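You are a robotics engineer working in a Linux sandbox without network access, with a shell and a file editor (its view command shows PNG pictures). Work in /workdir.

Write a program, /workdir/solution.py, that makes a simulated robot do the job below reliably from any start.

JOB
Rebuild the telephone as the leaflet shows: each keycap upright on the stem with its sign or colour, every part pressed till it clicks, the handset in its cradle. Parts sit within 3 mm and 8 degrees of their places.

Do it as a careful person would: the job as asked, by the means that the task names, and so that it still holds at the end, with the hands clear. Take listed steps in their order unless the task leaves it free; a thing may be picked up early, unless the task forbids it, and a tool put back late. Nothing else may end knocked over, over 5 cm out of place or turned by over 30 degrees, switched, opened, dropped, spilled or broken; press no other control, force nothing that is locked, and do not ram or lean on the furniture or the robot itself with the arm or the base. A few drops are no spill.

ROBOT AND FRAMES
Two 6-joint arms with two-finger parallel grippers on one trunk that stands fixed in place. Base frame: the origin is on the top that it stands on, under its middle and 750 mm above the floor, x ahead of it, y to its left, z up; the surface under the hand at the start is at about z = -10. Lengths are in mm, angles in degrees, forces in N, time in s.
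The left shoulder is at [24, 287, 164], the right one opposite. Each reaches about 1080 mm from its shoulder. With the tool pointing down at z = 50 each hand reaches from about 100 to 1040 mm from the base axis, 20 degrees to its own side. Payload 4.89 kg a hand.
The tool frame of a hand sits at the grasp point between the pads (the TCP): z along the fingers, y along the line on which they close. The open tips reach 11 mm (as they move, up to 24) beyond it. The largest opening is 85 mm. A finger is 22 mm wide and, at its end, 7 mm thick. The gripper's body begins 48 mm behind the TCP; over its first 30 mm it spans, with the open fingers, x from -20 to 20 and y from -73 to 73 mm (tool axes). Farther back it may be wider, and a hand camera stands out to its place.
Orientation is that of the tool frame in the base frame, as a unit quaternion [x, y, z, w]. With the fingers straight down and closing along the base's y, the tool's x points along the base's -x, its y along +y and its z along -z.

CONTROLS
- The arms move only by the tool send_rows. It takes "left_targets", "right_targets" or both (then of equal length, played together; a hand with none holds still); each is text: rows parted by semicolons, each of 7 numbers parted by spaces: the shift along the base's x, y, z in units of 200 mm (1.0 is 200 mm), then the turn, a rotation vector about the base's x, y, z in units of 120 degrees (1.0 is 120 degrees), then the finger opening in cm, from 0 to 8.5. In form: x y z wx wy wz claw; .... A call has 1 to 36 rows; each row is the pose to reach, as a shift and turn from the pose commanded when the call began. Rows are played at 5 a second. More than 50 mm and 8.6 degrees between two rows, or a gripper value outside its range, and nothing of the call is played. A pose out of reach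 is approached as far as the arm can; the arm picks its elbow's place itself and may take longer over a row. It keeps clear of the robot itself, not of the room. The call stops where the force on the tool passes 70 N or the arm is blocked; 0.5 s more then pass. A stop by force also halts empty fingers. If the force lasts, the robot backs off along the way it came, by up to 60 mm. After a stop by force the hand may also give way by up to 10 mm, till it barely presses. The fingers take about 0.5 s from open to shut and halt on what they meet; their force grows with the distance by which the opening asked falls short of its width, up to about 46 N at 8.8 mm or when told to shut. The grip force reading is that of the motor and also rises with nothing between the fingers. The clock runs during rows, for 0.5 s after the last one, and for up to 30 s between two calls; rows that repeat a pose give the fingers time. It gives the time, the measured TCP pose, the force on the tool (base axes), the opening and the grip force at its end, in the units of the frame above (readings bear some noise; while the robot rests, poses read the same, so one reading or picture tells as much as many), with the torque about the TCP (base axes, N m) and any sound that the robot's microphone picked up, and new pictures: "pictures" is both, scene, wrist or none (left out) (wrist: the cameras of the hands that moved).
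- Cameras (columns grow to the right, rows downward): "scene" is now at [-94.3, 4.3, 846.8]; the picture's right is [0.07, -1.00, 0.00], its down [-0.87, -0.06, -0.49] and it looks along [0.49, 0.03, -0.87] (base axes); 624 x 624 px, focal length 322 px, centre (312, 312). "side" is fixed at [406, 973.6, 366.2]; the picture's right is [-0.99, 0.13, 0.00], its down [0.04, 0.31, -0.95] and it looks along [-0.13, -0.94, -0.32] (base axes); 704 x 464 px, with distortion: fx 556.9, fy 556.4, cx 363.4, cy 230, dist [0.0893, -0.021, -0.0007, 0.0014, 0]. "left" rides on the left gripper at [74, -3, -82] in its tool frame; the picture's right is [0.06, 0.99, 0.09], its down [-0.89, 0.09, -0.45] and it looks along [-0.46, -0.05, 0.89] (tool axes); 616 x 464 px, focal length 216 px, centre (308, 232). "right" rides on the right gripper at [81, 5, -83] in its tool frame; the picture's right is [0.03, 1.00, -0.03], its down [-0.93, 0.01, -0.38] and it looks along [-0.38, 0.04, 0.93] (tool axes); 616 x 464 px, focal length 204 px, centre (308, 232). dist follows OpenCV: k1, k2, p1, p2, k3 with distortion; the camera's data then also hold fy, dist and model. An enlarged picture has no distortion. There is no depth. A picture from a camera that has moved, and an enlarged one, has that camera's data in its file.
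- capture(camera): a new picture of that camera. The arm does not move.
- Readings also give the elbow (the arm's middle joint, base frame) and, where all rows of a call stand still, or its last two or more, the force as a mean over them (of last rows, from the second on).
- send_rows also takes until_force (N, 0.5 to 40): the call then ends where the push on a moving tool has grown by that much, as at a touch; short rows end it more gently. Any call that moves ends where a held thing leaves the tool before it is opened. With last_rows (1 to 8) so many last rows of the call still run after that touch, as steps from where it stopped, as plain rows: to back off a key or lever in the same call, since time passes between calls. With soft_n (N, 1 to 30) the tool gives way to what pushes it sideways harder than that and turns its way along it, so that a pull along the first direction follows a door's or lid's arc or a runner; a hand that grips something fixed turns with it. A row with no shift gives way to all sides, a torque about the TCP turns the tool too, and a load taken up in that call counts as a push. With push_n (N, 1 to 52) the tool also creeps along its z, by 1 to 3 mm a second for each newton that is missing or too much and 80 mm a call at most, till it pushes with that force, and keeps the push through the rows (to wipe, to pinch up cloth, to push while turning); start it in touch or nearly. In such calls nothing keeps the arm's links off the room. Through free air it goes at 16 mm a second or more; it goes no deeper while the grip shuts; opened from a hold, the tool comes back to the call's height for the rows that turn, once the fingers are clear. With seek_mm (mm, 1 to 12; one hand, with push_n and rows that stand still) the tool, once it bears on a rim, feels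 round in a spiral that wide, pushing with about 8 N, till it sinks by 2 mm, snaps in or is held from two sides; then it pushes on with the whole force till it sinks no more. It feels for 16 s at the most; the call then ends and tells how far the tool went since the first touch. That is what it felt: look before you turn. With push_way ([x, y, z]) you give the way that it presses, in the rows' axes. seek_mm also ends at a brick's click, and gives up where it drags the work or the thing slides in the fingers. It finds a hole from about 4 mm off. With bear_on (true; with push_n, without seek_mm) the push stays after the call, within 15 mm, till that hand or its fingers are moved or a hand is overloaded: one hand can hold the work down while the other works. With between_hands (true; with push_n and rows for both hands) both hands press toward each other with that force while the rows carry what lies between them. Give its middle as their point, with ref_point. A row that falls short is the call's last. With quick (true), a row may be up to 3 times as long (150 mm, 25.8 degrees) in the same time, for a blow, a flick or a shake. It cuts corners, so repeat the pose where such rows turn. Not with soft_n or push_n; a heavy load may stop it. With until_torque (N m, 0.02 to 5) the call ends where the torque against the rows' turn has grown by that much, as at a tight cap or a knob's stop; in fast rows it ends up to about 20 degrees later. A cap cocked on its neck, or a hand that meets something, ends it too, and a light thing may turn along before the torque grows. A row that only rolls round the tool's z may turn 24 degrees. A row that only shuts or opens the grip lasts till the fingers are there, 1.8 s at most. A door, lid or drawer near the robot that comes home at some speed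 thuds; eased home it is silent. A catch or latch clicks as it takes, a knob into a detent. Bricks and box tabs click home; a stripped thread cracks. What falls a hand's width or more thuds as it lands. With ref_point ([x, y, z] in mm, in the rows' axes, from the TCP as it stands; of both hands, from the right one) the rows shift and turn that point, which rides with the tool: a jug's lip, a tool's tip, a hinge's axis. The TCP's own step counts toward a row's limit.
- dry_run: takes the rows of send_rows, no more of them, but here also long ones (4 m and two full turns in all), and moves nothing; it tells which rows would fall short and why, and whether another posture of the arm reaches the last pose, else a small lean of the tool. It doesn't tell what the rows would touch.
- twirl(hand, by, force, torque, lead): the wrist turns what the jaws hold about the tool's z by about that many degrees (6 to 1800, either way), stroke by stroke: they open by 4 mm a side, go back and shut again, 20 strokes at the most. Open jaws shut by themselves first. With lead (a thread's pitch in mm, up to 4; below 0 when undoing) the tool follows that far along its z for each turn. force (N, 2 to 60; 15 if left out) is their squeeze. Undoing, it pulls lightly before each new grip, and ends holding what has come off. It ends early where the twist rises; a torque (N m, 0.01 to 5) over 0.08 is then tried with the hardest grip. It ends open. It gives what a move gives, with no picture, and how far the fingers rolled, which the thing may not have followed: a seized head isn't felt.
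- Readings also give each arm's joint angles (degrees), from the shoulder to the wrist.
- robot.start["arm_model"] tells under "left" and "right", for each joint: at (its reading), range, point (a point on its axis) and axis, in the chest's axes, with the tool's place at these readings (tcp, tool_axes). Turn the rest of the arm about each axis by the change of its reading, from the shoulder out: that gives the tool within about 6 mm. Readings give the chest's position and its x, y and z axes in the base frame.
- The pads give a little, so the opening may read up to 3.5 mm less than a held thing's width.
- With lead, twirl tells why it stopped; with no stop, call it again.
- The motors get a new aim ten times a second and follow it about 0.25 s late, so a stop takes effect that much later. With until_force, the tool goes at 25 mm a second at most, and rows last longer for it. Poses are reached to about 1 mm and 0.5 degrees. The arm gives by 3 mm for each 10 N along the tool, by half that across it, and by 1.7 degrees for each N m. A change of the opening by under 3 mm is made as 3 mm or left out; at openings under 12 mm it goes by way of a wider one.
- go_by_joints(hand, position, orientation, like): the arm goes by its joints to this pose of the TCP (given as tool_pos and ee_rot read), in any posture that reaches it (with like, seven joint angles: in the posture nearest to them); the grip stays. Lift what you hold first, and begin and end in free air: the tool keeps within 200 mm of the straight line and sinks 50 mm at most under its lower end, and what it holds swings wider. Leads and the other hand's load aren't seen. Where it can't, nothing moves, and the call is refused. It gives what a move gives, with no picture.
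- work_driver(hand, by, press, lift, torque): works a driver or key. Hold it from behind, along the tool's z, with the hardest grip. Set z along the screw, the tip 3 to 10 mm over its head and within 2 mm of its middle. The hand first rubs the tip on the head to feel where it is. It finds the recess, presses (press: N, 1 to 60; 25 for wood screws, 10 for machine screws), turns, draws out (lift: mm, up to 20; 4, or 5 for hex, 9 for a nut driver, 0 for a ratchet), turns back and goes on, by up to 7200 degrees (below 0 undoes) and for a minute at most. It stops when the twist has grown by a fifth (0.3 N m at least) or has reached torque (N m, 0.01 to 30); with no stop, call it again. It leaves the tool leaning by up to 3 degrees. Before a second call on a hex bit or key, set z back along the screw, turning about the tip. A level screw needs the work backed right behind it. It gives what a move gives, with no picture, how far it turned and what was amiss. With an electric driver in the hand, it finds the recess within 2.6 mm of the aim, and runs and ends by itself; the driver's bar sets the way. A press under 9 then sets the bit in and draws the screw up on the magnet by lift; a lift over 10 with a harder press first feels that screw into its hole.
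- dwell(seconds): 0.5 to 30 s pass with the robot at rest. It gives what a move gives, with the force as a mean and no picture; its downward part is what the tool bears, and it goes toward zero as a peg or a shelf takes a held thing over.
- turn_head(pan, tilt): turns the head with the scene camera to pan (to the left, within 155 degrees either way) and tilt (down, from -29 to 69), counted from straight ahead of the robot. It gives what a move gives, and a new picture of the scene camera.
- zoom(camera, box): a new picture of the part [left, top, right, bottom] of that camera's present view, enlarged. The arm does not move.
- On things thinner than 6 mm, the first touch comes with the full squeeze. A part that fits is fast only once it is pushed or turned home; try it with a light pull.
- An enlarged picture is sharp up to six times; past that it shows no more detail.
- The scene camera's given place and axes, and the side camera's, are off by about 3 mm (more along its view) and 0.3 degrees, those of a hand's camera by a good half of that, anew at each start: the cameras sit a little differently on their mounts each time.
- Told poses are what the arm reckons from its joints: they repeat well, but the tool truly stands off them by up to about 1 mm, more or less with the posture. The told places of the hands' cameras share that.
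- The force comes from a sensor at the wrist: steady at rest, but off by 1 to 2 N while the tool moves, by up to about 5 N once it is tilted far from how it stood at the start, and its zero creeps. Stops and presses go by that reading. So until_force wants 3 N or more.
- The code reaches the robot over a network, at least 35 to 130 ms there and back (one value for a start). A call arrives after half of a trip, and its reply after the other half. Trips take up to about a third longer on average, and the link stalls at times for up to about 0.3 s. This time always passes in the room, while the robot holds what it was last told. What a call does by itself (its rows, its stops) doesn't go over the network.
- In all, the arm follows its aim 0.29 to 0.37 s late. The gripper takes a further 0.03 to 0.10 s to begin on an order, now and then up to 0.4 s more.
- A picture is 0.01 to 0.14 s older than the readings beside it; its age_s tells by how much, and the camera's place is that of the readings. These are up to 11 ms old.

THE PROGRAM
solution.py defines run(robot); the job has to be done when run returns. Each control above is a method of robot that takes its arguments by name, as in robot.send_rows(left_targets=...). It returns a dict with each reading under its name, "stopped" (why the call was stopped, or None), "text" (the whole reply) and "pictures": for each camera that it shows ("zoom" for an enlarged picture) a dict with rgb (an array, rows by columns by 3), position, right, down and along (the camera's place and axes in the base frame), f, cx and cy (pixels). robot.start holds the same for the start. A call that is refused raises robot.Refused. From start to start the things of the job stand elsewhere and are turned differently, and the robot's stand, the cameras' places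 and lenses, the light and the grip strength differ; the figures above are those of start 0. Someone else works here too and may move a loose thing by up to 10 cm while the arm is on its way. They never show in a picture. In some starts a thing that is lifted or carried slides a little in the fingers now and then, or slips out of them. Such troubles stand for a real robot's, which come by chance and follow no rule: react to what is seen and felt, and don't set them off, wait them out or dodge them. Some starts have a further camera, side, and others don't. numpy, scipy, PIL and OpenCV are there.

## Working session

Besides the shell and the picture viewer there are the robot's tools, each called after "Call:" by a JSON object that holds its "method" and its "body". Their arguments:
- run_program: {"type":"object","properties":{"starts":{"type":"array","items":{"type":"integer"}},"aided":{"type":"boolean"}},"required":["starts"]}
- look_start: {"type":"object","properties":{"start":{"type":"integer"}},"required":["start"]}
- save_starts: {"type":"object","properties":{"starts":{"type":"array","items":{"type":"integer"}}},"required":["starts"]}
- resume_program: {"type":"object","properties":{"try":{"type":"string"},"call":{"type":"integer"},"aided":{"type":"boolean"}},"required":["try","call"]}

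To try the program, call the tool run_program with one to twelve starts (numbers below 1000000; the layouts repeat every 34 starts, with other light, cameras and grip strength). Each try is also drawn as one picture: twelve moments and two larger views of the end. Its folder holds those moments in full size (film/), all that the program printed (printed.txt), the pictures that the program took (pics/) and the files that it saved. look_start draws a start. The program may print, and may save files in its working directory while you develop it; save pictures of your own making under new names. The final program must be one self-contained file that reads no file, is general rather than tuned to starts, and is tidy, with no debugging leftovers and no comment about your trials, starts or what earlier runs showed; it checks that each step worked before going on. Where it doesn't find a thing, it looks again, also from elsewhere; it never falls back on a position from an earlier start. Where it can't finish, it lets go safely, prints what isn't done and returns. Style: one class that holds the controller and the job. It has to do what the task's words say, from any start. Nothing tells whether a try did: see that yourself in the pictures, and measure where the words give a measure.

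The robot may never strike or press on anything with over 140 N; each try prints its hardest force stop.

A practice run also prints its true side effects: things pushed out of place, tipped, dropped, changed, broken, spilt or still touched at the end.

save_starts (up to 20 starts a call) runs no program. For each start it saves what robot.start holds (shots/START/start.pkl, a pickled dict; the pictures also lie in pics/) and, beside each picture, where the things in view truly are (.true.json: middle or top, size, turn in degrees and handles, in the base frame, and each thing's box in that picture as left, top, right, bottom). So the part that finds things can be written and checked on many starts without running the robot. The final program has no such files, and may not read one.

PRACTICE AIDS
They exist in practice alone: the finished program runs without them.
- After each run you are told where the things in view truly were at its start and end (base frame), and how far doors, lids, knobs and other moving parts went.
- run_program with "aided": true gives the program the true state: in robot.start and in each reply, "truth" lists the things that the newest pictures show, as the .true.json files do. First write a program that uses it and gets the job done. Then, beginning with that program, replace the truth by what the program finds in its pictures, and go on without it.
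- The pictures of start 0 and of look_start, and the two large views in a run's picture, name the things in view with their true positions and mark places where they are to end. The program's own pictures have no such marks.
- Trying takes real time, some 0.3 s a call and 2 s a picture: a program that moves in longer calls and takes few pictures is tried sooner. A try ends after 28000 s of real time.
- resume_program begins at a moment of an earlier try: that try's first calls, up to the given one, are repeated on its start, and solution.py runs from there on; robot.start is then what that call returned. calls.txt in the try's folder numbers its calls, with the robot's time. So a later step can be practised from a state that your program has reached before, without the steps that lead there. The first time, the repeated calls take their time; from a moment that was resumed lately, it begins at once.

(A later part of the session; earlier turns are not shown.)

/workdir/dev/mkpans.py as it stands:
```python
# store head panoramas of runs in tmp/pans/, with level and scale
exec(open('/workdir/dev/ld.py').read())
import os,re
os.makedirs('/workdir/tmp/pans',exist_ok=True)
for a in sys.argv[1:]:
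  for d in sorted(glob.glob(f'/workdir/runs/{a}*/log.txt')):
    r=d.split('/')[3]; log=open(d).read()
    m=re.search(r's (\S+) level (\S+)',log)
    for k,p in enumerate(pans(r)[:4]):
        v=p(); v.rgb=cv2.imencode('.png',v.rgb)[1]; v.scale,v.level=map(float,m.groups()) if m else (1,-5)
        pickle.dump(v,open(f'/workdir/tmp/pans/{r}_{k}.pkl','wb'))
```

Call:
{"method": "run_program", "body": {"starts": [82,83,85,86,87,102,103,104], "aided": true}}

```text
start 82: the program ran to its end; ended at 570 s after 372 calls; force stops 0; side effects: none; picture: runs/035_start82/film.png
truly, at the start (base frame, mm): telephone base middle [371.0, -17.0, 15.0], turned -3.0 degrees; washed handset middle [179.0, 299.0, 12.0], turned -84.0 degrees; one keycap middle [100.0, -61.0, 1.0], turned -92.0 degrees; two keycap middle [204.0, -199.0, 1.0], turned 175.0 degrees; three keycap middle [453.0, 325.0, 1.0], turned 178.0 degrees; four keycap middle [310.0, -204.0, 1.0], turned -140.0 degrees; five keycap middle [166.0, 141.0, 1.0], turned 20.0 degrees; six keycap middle [253.0, -162.0, 1.0], turned 49.0 degrees; seven keycap middle [203.0, -248.0, 1.0], turned -165.0 degrees; eight keycap middle [122.0, 71.0, 1.0], turned -179.0 degrees; nine keycap middle [457.0, 169.0, 1.0], turned 97.0 degrees; star keycap middle [185.0, 35.0, 1.0], turned 42.0 degrees; zero keycap middle [345.0, 220.0, 1.0], turned 180.0 degrees; hash keycap middle [362.0, 283.0, 1.0], turned 53.0 degrees; help keycap middle [225.0, -20.0, 1.0], turned 79.0 degrees; reception keycap middle [404.0, 169.0, 1.0], turned -172.0 degrees
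truly, at the end (base frame, mm): telephone base middle [372.0, -18.0, 15.0], turned -3.0 degrees; washed handset middle [299.0, -14.0, 44.0], turned 177.0 degrees; one keycap middle [377.0, -20.0, 34.0], turned -2.0 degrees; two keycap middle [409.0, -22.0, 34.0], turned -2.0 degrees; three keycap middle [442.0, -24.0, 34.0], turned -3.0 degrees; four keycap middle [375.0, -46.0, 34.0], turned -3.0 degrees; five keycap middle [408.0, -48.0, 34.0], turned -4.0 degrees; six keycap middle [440.0, -50.0, 34.0], turned -3.0 degrees; seven keycap middle [374.0, -72.0, 34.0], turned -3.0 degrees; eight keycap middle [406.0, -74.0, 34.0], turned -3.0 degrees; nine keycap middle [439.0, -76.0, 34.0], turned -4.0 degrees; star keycap middle [372.0, -98.0, 34.0], turned -3.0 degrees; zero keycap middle [405.0, -100.0, 34.0], turned -3.0 degrees; hash keycap middle [438.0, -102.0, 34.0], turned -3.0 degrees; help keycap middle [370.0, 41.0, 34.0], turned -3.0 degrees; reception keycap middle [398.0, 40.0, 34.0], turned -3.0 degrees
seated 20 t=570 real=537 cpu=35

start 83: the program ran to its end; ended at 571 s after 374 calls; force stops 0; side effects: none; picture: runs/035_start83/film.png
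truly, at the start (base frame, mm): telephone base middle [328.0, -23.0, 19.0], turned -87.0 degrees; washed handset middle [368.0, 342.0, 16.0], turned -115.0 degrees; one keycap middle [370.0, -162.0, 5.0], turned -82.0 degrees; two keycap middle [196.0, -159.0, 5.0], turned 11.0 degrees; three keycap middle [247.0, 259.0, 5.0], turned -86.0 degrees; four keycap middle [286.0, -195.0, 5.0], turned 4.0 degrees; five keycap middle [136.0, 15.0, 5.0], turned -93.0 degrees; six keycap middle [423.0, -262.0, 5.0], turned 153.0 degrees; seven keycap middle [174.0, 118.0, 5.0], turned -134.0 degrees; eight keycap middle [410.0, 224.0, 5.0], turned -20.0 degrees; nine keycap middle [254.0, 154.0, 5.0], turned -7.0 degrees; star keycap middle [343.0, 192.0, 5.0], turned -71.0 degrees; zero keycap middle [220.0, 223.0, 5.0], turned 119.0 degrees; hash keycap middle [249.0, -233.0, 5.0], turned 105.0 degrees; help keycap middle [418.0, 432.0, 5.0], turned -147.0 degrees; reception keycap middle [23.0, -71.0, 5.0], turned 13.0 degrees
truly, at the end (base frame, mm): telephone base middle [326.0, -25.0, 19.0], turned -87.0 degrees; washed handset middle [323.0, 47.0, 48.0], turned -87.0 degrees; one keycap middle [324.0, -30.0, 37.0], turned -86.0 degrees; two keycap middle [326.0, -62.0, 37.0], turned -87.0 degrees; three keycap middle [327.0, -93.0, 37.0], turned -87.0 degrees; four keycap middle [299.0, -31.0, 37.0], turned -87.0 degrees; five keycap middle [300.0, -63.0, 37.0], turned -88.0 degrees; six keycap middle [302.0, -95.0, 37.0], turned -87.0 degrees; seven keycap middle [273.0, -32.0, 37.0], turned -87.0 degrees; eight keycap middle [275.0, -64.0, 37.0], turned -87.0 degrees; nine keycap middle [277.0, -96.0, 37.0], turned -87.0 degrees; star keycap middle [248.0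, -34.0, 37.0], turned -88.0 degrees; zero keycap middle [250.0, -65.0, 37.0], turned -87.0 degrees; hash keycap middle [251.0, -97.0, 37.0], turned -87.0 degrees; help keycap middle [383.0, -17.0, 37.0], turned -87.0 degrees; reception keycap middle [385.0, -45.0, 37.0], turned -87.0 degrees
seated 20 t=571 real=535 cpu=37

start 85: the program ran to its end; ended at 554 s after 374 calls; force stops 0; side effects: none; picture: runs/035_start85/film.png
truly, at the start (base frame, mm): telephone base middle [314.0, -77.0, 13.0], turned -98.0 degrees; washed handset middle [316.0, 403.0, 10.0], turned -27.0 degrees; one keycap middle [396.0, 304.0, 0.0], turned -180.0 degrees; two keycap middle [49.0, -272.0, 0.0], turned -154.0 degrees; three keycap middle [290.0, -239.0, 0.0], turned -169.0 degrees; four keycap middle [306.0, 257.0, 0.0], turned 147.0 degrees; five keycap middle [383.0, -221.0, 0.0], turned -19.0 degrees; six keycap middle [493.0, -235.0, 0.0], turned -127.0 degrees; seven keycap middle [151.0, -180.0, 0.0], turned -65.0 degrees; eight keycap middle [223.0, 285.0, 0.0], turned -103.0 degrees; nine keycap middle [246.0, 245.0, 0.0], turned -139.0 degrees; star keycap middle [135.0, 51.0, 0.0], turned -47.0 degrees; zero keycap middle [454.0, 143.0, 0.0], turned 78.0 degrees; hash keycap middle [336.0, -207.0, 0.0], turned -170.0 degrees; help keycap middle [93.0, -132.0, 0.0], turned -18.0 degrees; reception keycap middle [37.0, -108.0, 0.0], turned 17.0 degrees
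truly, at the end (base frame, mm): telephone base middle [315.0, -80.0, 13.0], turned -97.0 degrees; washed handset middle [322.0, -12.0, 40.0], turned -96.0 degrees; one keycap middle [312.0, -85.0, 30.0], turned -96.0 degrees; two keycap middle [309.0, -115.0, 30.0], turned -97.0 degrees; three keycap middle [305.0, -145.0, 30.0], turned -96.0 degrees; four keycap middle [288.0, -82.0, 30.0], turned -97.0 degrees; five keycap middle [285.0, -112.0, 30.0], turned -98.0 degrees; six keycap middle [281.0, -142.0, 30.0], turned -97.0 degrees; seven keycap middle [264.0, -79.0, 30.0], turned -97.0 degrees; eight keycap middle [261.0, -109.0, 30.0], turned -97.0 degrees; nine keycap middle [257.0, -140.0, 30.0], turned -97.0 degrees; star keycap middle [240.0, -76.0, 30.0], turned -96.0 degrees; zero keycap middle [237.0, -106.0, 30.0], turned -96.0 degrees; hash keycap middle [233.0, -136.0, 30.0], turned -97.0 degrees; help keycap middle [370.0, -82.0, 30.0], turned -97.0 degrees; reception keycap middle [367.0, -108.0, 30.0], turned -97.0 degrees
seated 20 t=554 real=528 cpu=34

start 86: the program ran to its end; ended at 535 s after 363 calls; force stops 0; side effects: none; picture: runs/035_start86/film.png
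truly, at the start (base frame, mm): telephone base middle [383.0, -83.0, 19.0], turned -94.0 degrees; washed handset middle [146.0, 231.0, 16.0], turned 111.0 degrees; one keycap middle [170.0, -56.0, 5.0], turned -66.0 degrees; two keycap middle [420.0, 250.0, 5.0], turned 141.0 degrees; three keycap middle [190.0, -387.0, 5.0], turned 57.0 degrees; four keycap middle [394.0, -270.0, 5.0], turned -120.0 degrees; five keycap middle [400.0, 120.0, 5.0], turned 3.0 degrees; six keycap middle [235.0, 89.0, 5.0], turned 93.0 degrees; seven keycap middle [408.0, -314.0, 5.0], turned 59.0 degrees; eight keycap middle [545.0, -277.0, 5.0], turned 171.0 degrees; nine keycap middle [311.0, 248.0, 5.0], turned -116.0 degrees; star keycap middle [313.0, -347.0, 5.0], turned -68.0 degrees; zero keycap middle [132.0, -29.0, 5.0], turned -100.0 degrees; hash keycap middle [221.0, -364.0, 5.0], turned 166.0 degrees; help keycap middle [319.0, -310.0, 5.0], turned 178.0 degrees; reception keycap middle [75.0, 41.0, 5.0], turned -6.0 degrees
truly, at the end (base frame, mm): telephone base middle [381.0, -83.0, 19.0], turned -95.0 degrees; washed handset middle [388.0, -10.0, 49.0], turned 85.0 degrees; one keycap middle [379.0, -88.0, 38.0], turned -95.0 degrees; two keycap middle [376.0, -121.0, 38.0], turned -95.0 degrees; three keycap middle [373.0, -153.0, 38.0], turned -95.0 degrees; four keycap middle [353.0, -86.0, 38.0], turned -95.0 degrees; five keycap middle [350.0, -118.0, 38.0], turned -96.0 degrees; six keycap middle [347.0, -151.0, 38.0], turned -94.0 degrees; seven keycap middle [327.0, -83.0, 38.0], turned -95.0 degrees; eight keycap middle [324.0, -116.0, 38.0], turned -95.0 degrees; nine keycap middle [321.0, -148.0, 38.0], turned -95.0 degrees; star keycap middle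 [301.0, -81.0, 38.0], turned -96.0 degrees; zero keycap middle [298.0, -114.0, 38.0], turned -94.0 degrees; hash keycap middle [295.0, -146.0, 38.0], turned -95.0 degrees; help keycap middle [441.0, -83.0, 38.0], turned -95.0 degrees; reception keycap middle [438.0, -112.0, 38.0], turned -95.0 degrees
seated 20 t=535 real=493 cpu=32

start 87: the program ran to its end; ended at 884 s after 624 calls; force stops 0; side effects: none; picture: runs/035_start87/film.png
truly, at the start (base frame, mm): telephone base middle [279.0, -4.0, 17.0], turned -92.0 degrees; washed handset middle [268.0, 454.0, 15.0], turned -100.0 degrees; one keycap middle [198.0, 151.0, 5.0], turned 13.0 degrees; two keycap middle [60.0, -115.0, 5.0], turned 115.0 degrees; three keycap middle [405.0, -263.0, 5.0], turned 4.0 degrees; four keycap middle [92.0, -149.0, 5.0], turned -160.0 degrees; five keycap middle [191.0, -159.0, 5.0], turned -92.0 degrees; six keycap middle [8.0, -209.0, 5.0], turned -9.0 degrees; seven keycap middle [90.0, 161.0, 5.0], turned -102.0 degrees; eight keycap middle [99.0, -312.0, 5.0], turned -38.0 degrees; nine keycap middle [169.0, 225.0, 5.0], turned -25.0 degrees; star keycap middle [421.0, 114.0, 5.0], turned -100.0 degrees; zero keycap middle [45.0, 191.0, 5.0], turned -64.0 degrees; hash keycap middle [138.0, 37.0, 5.0], turned -80.0 degrees; help keycap middle [53.0, -193.0, 5.0], turned -121.0 degrees; reception keycap middle [245.0, 194.0, 5.0], turned 57.0 degrees
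truly, at the end (base frame, mm): telephone base middle [279.0, -2.0, 17.0], turned -92.0 degrees; washed handset middle [281.0, 64.0, 44.0], turned 89.0 degrees; one keycap middle [277.0, -7.0, 35.0], turned -91.0 degrees; two keycap middle [276.0, -37.0, 35.0], turned -92.0 degrees; three keycap middle [276.0, -66.0, 35.0], turned -92.0 degrees; four keycap middle [254.0, -6.0, 35.0], turned -92.0 degrees; five keycap middle [253.0, -36.0, 35.0], turned -92.0 degrees; six keycap middle [252.0, -65.0, 35.0], turned -90.0 degrees; seven keycap middle [230.0, -6.0, 35.0], turned -92.0 degrees; eight keycap middle [229.0, -35.0, 35.0], turned -92.0 degrees; nine keycap middle [228.0, -65.0, 35.0], turned -91.0 degrees; star keycap middle [207.0, -5.0, 35.0], turned -92.0 degrees; zero keycap middle [206.0, -34.0, 35.0], turned -91.0 degrees; hash keycap middle [205.0, -64.0, 35.0], turned -92.0 degrees; help keycap middle [333.0, 1.0, 35.0], turned -92.0 degrees; reception keycap middle [332.0, -25.0, 35.0], turned -92.0 degrees
#63 DESK: the fingers did not close on it squarely
#91 FOOD: it has slipped out of the fingers
#369 8: it does not slip onto its seat
#422 face plate: it has slid in the fingers
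#516 handset: it does not slip onto its seat
#582 handset: it does not slip onto its seat
seated 20 t=884 real=860 cpu=80

start 102: the program ran to its end; ended at 563 s after 394 calls; force stops 0; side effects: none; picture: runs/035_start102/film.png
truly, at the start (base frame, mm): telephone base middle [316.0, 115.0, 10.0], turned -87.0 degrees; washed handset middle [453.0, 411.0, 7.0], turned -177.0 degrees; one keycap middle [259.0, 357.0, -3.0], turned 57.0 degrees; two keycap middle [171.0, 416.0, -3.0], turned -175.0 degrees; three keycap middle [411.0, -35.0, -3.0], turned -83.0 degrees; four keycap middle [196.0, 345.0, -3.0], turned 63.0 degrees; five keycap middle [179.0, 114.0, -3.0], turned -23.0 degrees; six keycap middle [466.0, -46.0, -3.0], turned -5.0 degrees; seven keycap middle [279.0, -202.0, -3.0], turned 145.0 degrees; eight keycap middle [138.0, 22.0, -3.0], turned -39.0 degrees; nine keycap middle [284.0, 315.0, -3.0], turned -89.0 degrees; star keycap middle [152.0, 288.0, -3.0], turned 52.0 degrees; zero keycap middle [267.0, -29.0, -3.0], turned -37.0 degrees; hash keycap middle [331.0, 447.0, -3.0], turned 140.0 degrees; help keycap middle [224.0, -44.0, -3.0], turned -146.0 degrees; reception keycap middle [96.0, 242.0, -3.0], turned -123.0 degrees
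truly, at the end (base frame, mm): telephone base middle [314.0, 109.0, 10.0], turned -85.0 degrees; washed handset middle [310.0, 181.0, 39.0], turned -85.0 degrees; one keycap middle [313.0, 104.0, 29.0], turned -85.0 degrees; two keycap middle [315.0, 72.0, 29.0], turned -86.0 degrees; three keycap middle [318.0, 40.0, 29.0], turned -85.0 degrees; four keycap middle [287.0, 102.0, 29.0], turned -85.0 degrees; five keycap middle [290.0, 70.0, 29.0], turned -86.0 degrees; six keycap middle [293.0, 38.0, 29.0], turned -85.0 degrees; seven keycap middle [262.0, 100.0, 29.0], turned -85.0 degrees; eight keycap middle [265.0, 68.0, 29.0], turned -86.0 degrees; nine keycap middle [267.0, 36.0, 29.0], turned -85.0 degrees; star keycap middle [237.0, 98.0, 29.0], turned -86.0 degrees; zero keycap middle [239.0, 66.0, 29.0], turned -85.0 degrees; hash keycap middle [242.0, 34.0, 29.0], turned -85.0 degrees; help keycap middle [372.0, 119.0, 29.0], turned -85.0 degrees; reception keycap middle [374.0, 91.0, 29.0], turned -85.0 degrees
#219 9: the telephone is not where it was
seated 20 t=563 real=549 cpu=48

start 103: the program ran to its end; ended at 587 s after 407 calls; force stops 0; side effects: none; picture: runs/035_start103/film.png
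truly, at the start (base frame, mm): telephone base middle [326.0, -39.0, 12.0], turned -93.0 degrees; washed handset middle [463.0, 354.0, 9.0], turned 13.0 degrees; one keycap middle [130.0, 114.0, -1.0], turned 158.0 degrees; two keycap middle [155.0, 241.0, -1.0], turned 23.0 degrees; three keycap middle [422.0, -272.0, -1.0], turned 48.0 degrees; four keycap middle [94.0, -159.0, -1.0], turned -72.0 degrees; five keycap middle [104.0, 306.0, -1.0], turned 179.0 degrees; six keycap middle [254.0, 230.0, -1.0], turned -124.0 degrees; seven keycap middle [211.0, 130.0, -1.0], turned 114.0 degrees; eight keycap middle [445.0, 125.0, -1.0], turned -131.0 degrees; nine keycap middle [417.0, -217.0, -1.0], turned -135.0 degrees; star keycap middle [95.0, 213.0, -1.0], turned 123.0 degrees; zero keycap middle [260.0, 164.0, -1.0], turned -30.0 degrees; hash keycap middle [226.0, -232.0, -1.0], turned 46.0 degrees; help keycap middle [166.0, -38.0, -1.0], turned -109.0 degrees; reception keycap middle [367.0, 159.0, -1.0], turned -133.0 degrees
truly, at the end (base frame, mm): telephone base middle [324.0, -41.0, 12.0], turned -92.0 degrees; washed handset middle [328.0, 27.0, 39.0], turned -93.0 degrees; one keycap middle [322.0, -45.0, 29.0], turned -92.0 degrees; two keycap middle [321.0, -75.0, 29.0], turned -92.0 degrees; three keycap middle [320.0, -106.0, 29.0], turned -93.0 degrees; four keycap middle [298.0, -44.0, 29.0], turned -92.0 degrees; five keycap middle [297.0, -74.0, 29.0], turned -93.0 degrees; six keycap middle [296.0, -105.0, 29.0], turned -91.0 degrees; seven keycap middle [274.0, -43.0, 29.0], turned -92.0 degrees; eight keycap middle [273.0, -73.0, 29.0], turned -92.0 degrees; nine keycap middle [272.0, -104.0, 29.0], turned -94.0 degrees; star keycap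 middle [250.0, -42.0, 29.0], turned -92.0 degrees; zero keycap middle [249.0, -72.0, 29.0], turned -93.0 degrees; hash keycap middle [248.0, -103.0, 29.0], turned -92.0 degrees; help keycap middle [379.0, -38.0, 29.0], turned -92.0 degrees; reception keycap middle [378.0, -65.0, 29.0], turned -92.0 degrees
#133 1: it has slid in the fingers
#324 face plate: it has slid in the fingers
seated 20 t=587 real=541 cpu=31

start 104: the program ran to its end; ended at 582 s after 379 calls; force stops 0; side effects: none; picture: runs/035_start104/film.png
truly, at the start (base frame, mm): telephone base middle [303.0, 148.0, 15.0], turned -92.0 degrees; washed handset middle [264.0, 585.0, 12.0], turned 135.0 degrees; one keycap middle [322.0, 383.0, 2.0], turned -46.0 degrees; two keycap middle [435.0, -100.0, 2.0], turned 133.0 degrees; three keycap middle [122.0, 116.0, 2.0], turned -45.0 degrees; four keycap middle [199.0, -111.0, 2.0], turned -64.0 degrees; five keycap middle [110.0, 285.0, 2.0], turned -55.0 degrees; six keycap middle [152.0, 339.0, 2.0], turned -111.0 degrees; seven keycap middle [305.0, -65.0, 2.0], turned -98.0 degrees; eight keycap middle [67.0, 159.0, 2.0], turned 158.0 degrees; nine keycap middle [196.0, 426.0, 2.0], turned 82.0 degrees; star keycap middle [34.0, -97.0, 2.0], turned -63.0 degrees; zero keycap middle [266.0, 396.0, 2.0], turned 119.0 degrees; hash keycap middle [436.0, -322.0, 2.0], turned 104.0 degrees; help keycap middle [318.0, 448.0, 2.0], turned 15.0 degrees; reception keycap middle [424.0, 290.0, 2.0], turned -86.0 degrees
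truly, at the end (base frame, mm): telephone base middle [307.0, 148.0, 15.0], turned -91.0 degrees; washed handset middle [309.0, 215.0, 42.0], turned 89.0 degrees; one keycap middle [305.0, 144.0, 32.0], turned -91.0 degrees; two keycap middle [304.0, 114.0, 32.0], turned -93.0 degrees; three keycap middle [304.0, 84.0, 32.0], turned -91.0 degrees; four keycap middle [281.0, 144.0, 32.0], turned -91.0 degrees; five keycap middle [281.0, 114.0, 32.0], turned -95.0 degrees; six keycap middle [280.0, 84.0, 32.0], turned -90.0 degrees; seven keycap middle [258.0, 145.0, 32.0], turned -92.0 degrees; eight keycap middle [257.0, 115.0, 32.0], turned -91.0 degrees; nine keycap middle [256.0, 85.0, 32.0], turned -91.0 degrees; star keycap middle [234.0, 145.0, 32.0], turned -95.0 degrees; zero keycap middle [233.0, 115.0, 32.0], turned -92.0 degrees; hash keycap middle [232.0, 86.0, 32.0], turned -91.0 degrees; help keycap middle [361.0, 151.0, 32.0], turned -92.0 degrees; reception keycap middle [361.0, 125.0, 32.0], turned -92.0 degrees
seated 20 t=582 real=545 cpu=42
```

```bash
cd /workdir && python dev/mkpans.py 035 >/dev/null 2>&1; rm -rf runs/035*/pics; grep -B52 '!!! 9' runs/035_start102/log.txt | cut -c1-110 | grep -v 'pic \|seen_grip\|  > ' | head -20; echo; grep -A75 '> mount handset' runs/035_start87/log.txt | cut -c1-100 | grep -v 'pic \|seen_grip\|  > ' | head -24; echo;  grep -B60 '!!! 8' runs/035_start87/log.txt | cut -c1-100 | grep -v '  > ' | head -24
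```

```text
      examine 2 (171.1 416.6 -9.1|-174.0) 0.994
  < approach right w 13.9 lean -15 cost 86.0 direct True
      #196 t=272.8 r n=5 [183.0, 418.0, 35.0] F [0.2, 0.7, -0.2] w 21.7   
      #197 t=274.5 r n=5 [178.2, 417.2, 18.7] F [0.3, 1.4, -0.3] w 21.7   
      #198 t=275.9 r n=2 [178.2, 417.2, 18.8] F [0.6, 1.1, 0.8] w 13.9   
      #200 t=277.4 r n=3 [195.4, 419.0, 82.9] F [-0.7, 0.4, -0.6] w 13.9   
  < pick held (1.0 0.3 28.6|179.5)
      #201 t=282.1 r n=20 [284.9, 224.4, 82.5] F [0.5, 0.6, 0.2] w 13.9   
      #202 t=286.0 r n=16 [315.5, 85.8, 82.8] F [0.6, 0.4, -0.1] w 13.9   
      fit_outline (316.9 79.5 22.8|-86.7) d(0.1 0.2 0.0|0.1) 0.93
      #205 t=288.2 r n=6 [316.5, 86.3, 52.3] F [0.1, 1.5, 0.9] w 13.9   
      #206 t=289.7 r n=4 [316.8, 86.5, 51.0] F [-3.0, -2.1, 23.0] w 13.9 snap  
      #207 t=290.6 r n=1 [316.8, 86.4, 51.1] F [0.0, 3.1, 2.8] w 13.9   
      #208 t=291.8 r n=2 [315.7, 85.9, 50.8] F [-3.5, 2.2, 3.0] w 18.3   
      #209 t=292.9 r n=2 [316.6, 85.1, 82.6] F [-0.1, 0.5, -0.7] w 18.0   
      #210 t=296.7 r n=13 [284.9, 315.5, 82.9] F [-0.2, -0.4, 0.2] w 27.3   
      examine 9 (283.7 316.3 -9.1|-88.5) 0.990
  < approach right w 17.9 lean -0 cost 1.7 direct True
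      #212 t=298.6 r n=5 [283.5, 316.1, 35.2] F [0.0, -0.1, 0.2] w 27.3   
      #213 t=300.3 r n=5 [283.7, 315.8, 19.0] F [-0.1, 0.4, 0.2] w 27.3   

      #476 t=679.9 r n=21 [-73.9, -175.0, 705.2] F [0.1, -0.6, 0.3] w 20.4   
      #477 t=685.0 l n=22 [269.1, 454.2, 102.4] F [1.0, 1.2, 1.6] w 38.9   
      fit_large (267.8 454.4 -1.6|79.8) 1.000
  < approach left w 29.6 lean 15 cost 16.1 direct True
      #479 t=686.9 l n=4 [270.5, 453.4, 73.0] F [0.6, 1.5, 1.9] w 38.9   
      #480 t=689.2 l n=8 [271.7, 454.2, 37.9] F [0.9, 1.3, 2.0] w 38.9   
      #481 t=690.5 l n=2 [272.0, 454.3, 38.0] F [1.1, 0.2, 5.5] w 29.6   
      #482 t=692.4 l n=5 [271.1, 453.6, 162.1] F [0.6, 1.6, 0.2] w 29.6   
  < pick held (-6.2 -0.0 39.3|90.0)
      #483 t=696.2 l n=15 [331.9, 62.1, 161.7] F [0.8, 1.6, 0.5] w 29.6   
      fit_outline (276.1 -36.7 28.0|-91.5) d(-0.3 0.8 0.0|-0.1) 1.00
      #485 t=697.9 l n=4 [285.7, 64.4, 161.9] F [0.8, 1.2, 0.2] w 29.6   
      #486 t=702.5 l n=19 [284.6, 64.2, 72.6] F [0.5, 1.4, 0.7] w 29.6  stopped in row 19 (left hand
      #487 t=703.7 l n=2 [285.1, 63.9, 72.5] F [-2.9, 0.8, 13.4] w 29.6   
      #488 t=704.6 l n=1 [285.3, 63.8, 72.5] F [-2.9, 3.3, 23.7] w 29.6   
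      #489 t=705.6 l n=1 [284.6, 63.9, 72.5] F [0.8, 1.4, 1.4] w 29.6   
      #490 t=706.5 l n=1 [284.2, 63.8, 76.1] F [1.0, 1.1, 0.1] w 29.6   
      #491 t=707.8 l n=4 [285.8, 63.6, 75.1] F [0.5, 1.0, 0.5] w 29.6  stopped in row 4 (left hand):
      #492 t=709.0 l n=2 [286.0, 63.4, 72.3] F [-2.4, 2.8, 8.4] w 29.6   
      #493 t=710.1 l n=2 [286.0, 63.2, 72.2] F [-5.3, 4.8, 21.6] w 29.6   
      #494 t=711.1 l n=1 [286.1, 63.3, 72.2] F [-1.4, 3.3, 9.2] w 29.6   
      #495 t=712.0 l n=1 [285.9, 63.3, 74.8] F [0.6, 0.9, 0.3] w 29.6   
      #496 t=713.4 l n=4 [285.3, 65.1, 72.3] F [1.1, 1.3, 2.4] w 29.6  stopped in row 4 (left hand):
      #497 t=714.6 l n=2 [285.6, 64.9, 72.2] F [-1.1, 1.9, 13.9] w 29.6   

      pic 73 #331
      examine 8 (98.6 -312.7 -1.6|-38.7) 0.994
      #332 t=462.5 l n=4 [126.0, -279.3, 90.4] F [-1.0, -0.2, 0.0] w 25.6   
      pic 74 #333
      examine 8 (98.3 -312.8 -1.6|-38.2) 0.991
  < approach left w 16.7 lean -30 cost 46.6 direct True
      #334 t=464.8 l n=6 [107.5, -301.0, 41.8] F [-0.7, 0.2, 0.2] w 25.6   
      #335 t=466.6 l n=5 [102.9, -307.7, 27.1] F [-0.7, -0.2, 0.3] w 25.6   
      #336 t=467.9 l n=2 [102.9, -307.7, 27.1] F [-0.6, 0.3, 0.5] w 16.8   
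      pic 75 #337
  < seen_grip (8.0 0.1 28.5|90.4) d0.6
      #338 t=469.5 l n=3 [125.6, -278.2, 90.8] F [-0.9, -0.1, -0.1] w 16.8   
  < pick held (8.0 0.1 28.5|90.4)
      #339 t=472.1 l n=9 [236.4, -36.2, 91.6] F [0.6, 0.1, 1.3] w 16.8   
      pic 76 #340
  < seen_grip (8.0 0.1 28.5|90.9) d0.1
      pic 77 #341
      fit_outline (279.8 -36.8 28.0|-91.6) d(-0.6 3.7 0.0|-0.1) 0.91
      #342 t=474.7 l n=7 [240.8, -35.4, 62.0] F [1.0, 0.1, 2.9] w 16.8  stopped in row 7 (left hand)
      #343 t=475.9 l n=2 [241.2, -35.8, 61.9] F [-1.1, 2.5, 20.3] w 16.8   
      #344 t=476.8 l n=1 [240.8, -36.1, 61.9] F [1.6, 0.6, 5.3] w 16.8   
      #345 t=477.8 l n=1 [239.9, -35.5, 65.7] F [0.6, 0.7, 1.6] w 16.8   
      #346 t=479.2 l n=3 [240.5, -35.8, 62.1] F [1.0, 0.3, 3.0] w 16.8  stopped in row 3 (left hand)
      #347 t=480.4 l n=2 [240.9, -36.1, 61.9] F [-1.1, 2.5, 20.0] w 16.8   
```

```bash
cd /workdir && ls && wc -l src/*.py && ls runs | tail -20 && diff -r src tmp/src_035 && echo same
```

```text
build.sh
dev
pics
runs
shots
solution.py
src
start0
tmp
   23 src/a_head.py
   83 src/b_geometry.py
  102 src/c_parts.py
   22 src/cz_signs.py
  138 src/d_vision.py
  307 src/e_finding.py
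  215 src/f_arms.py
  712 src/g_job.py
 1602 total
033_start68
033_start71
033_start73
033_start74
033_start75
033_start76
033_start79
033_start84
034_start71
034_start77
034_start78
034_start80
035_start102
035_start103
035_start104
035_start82
035_start83
035_start85
035_start86
035_start87
same
```

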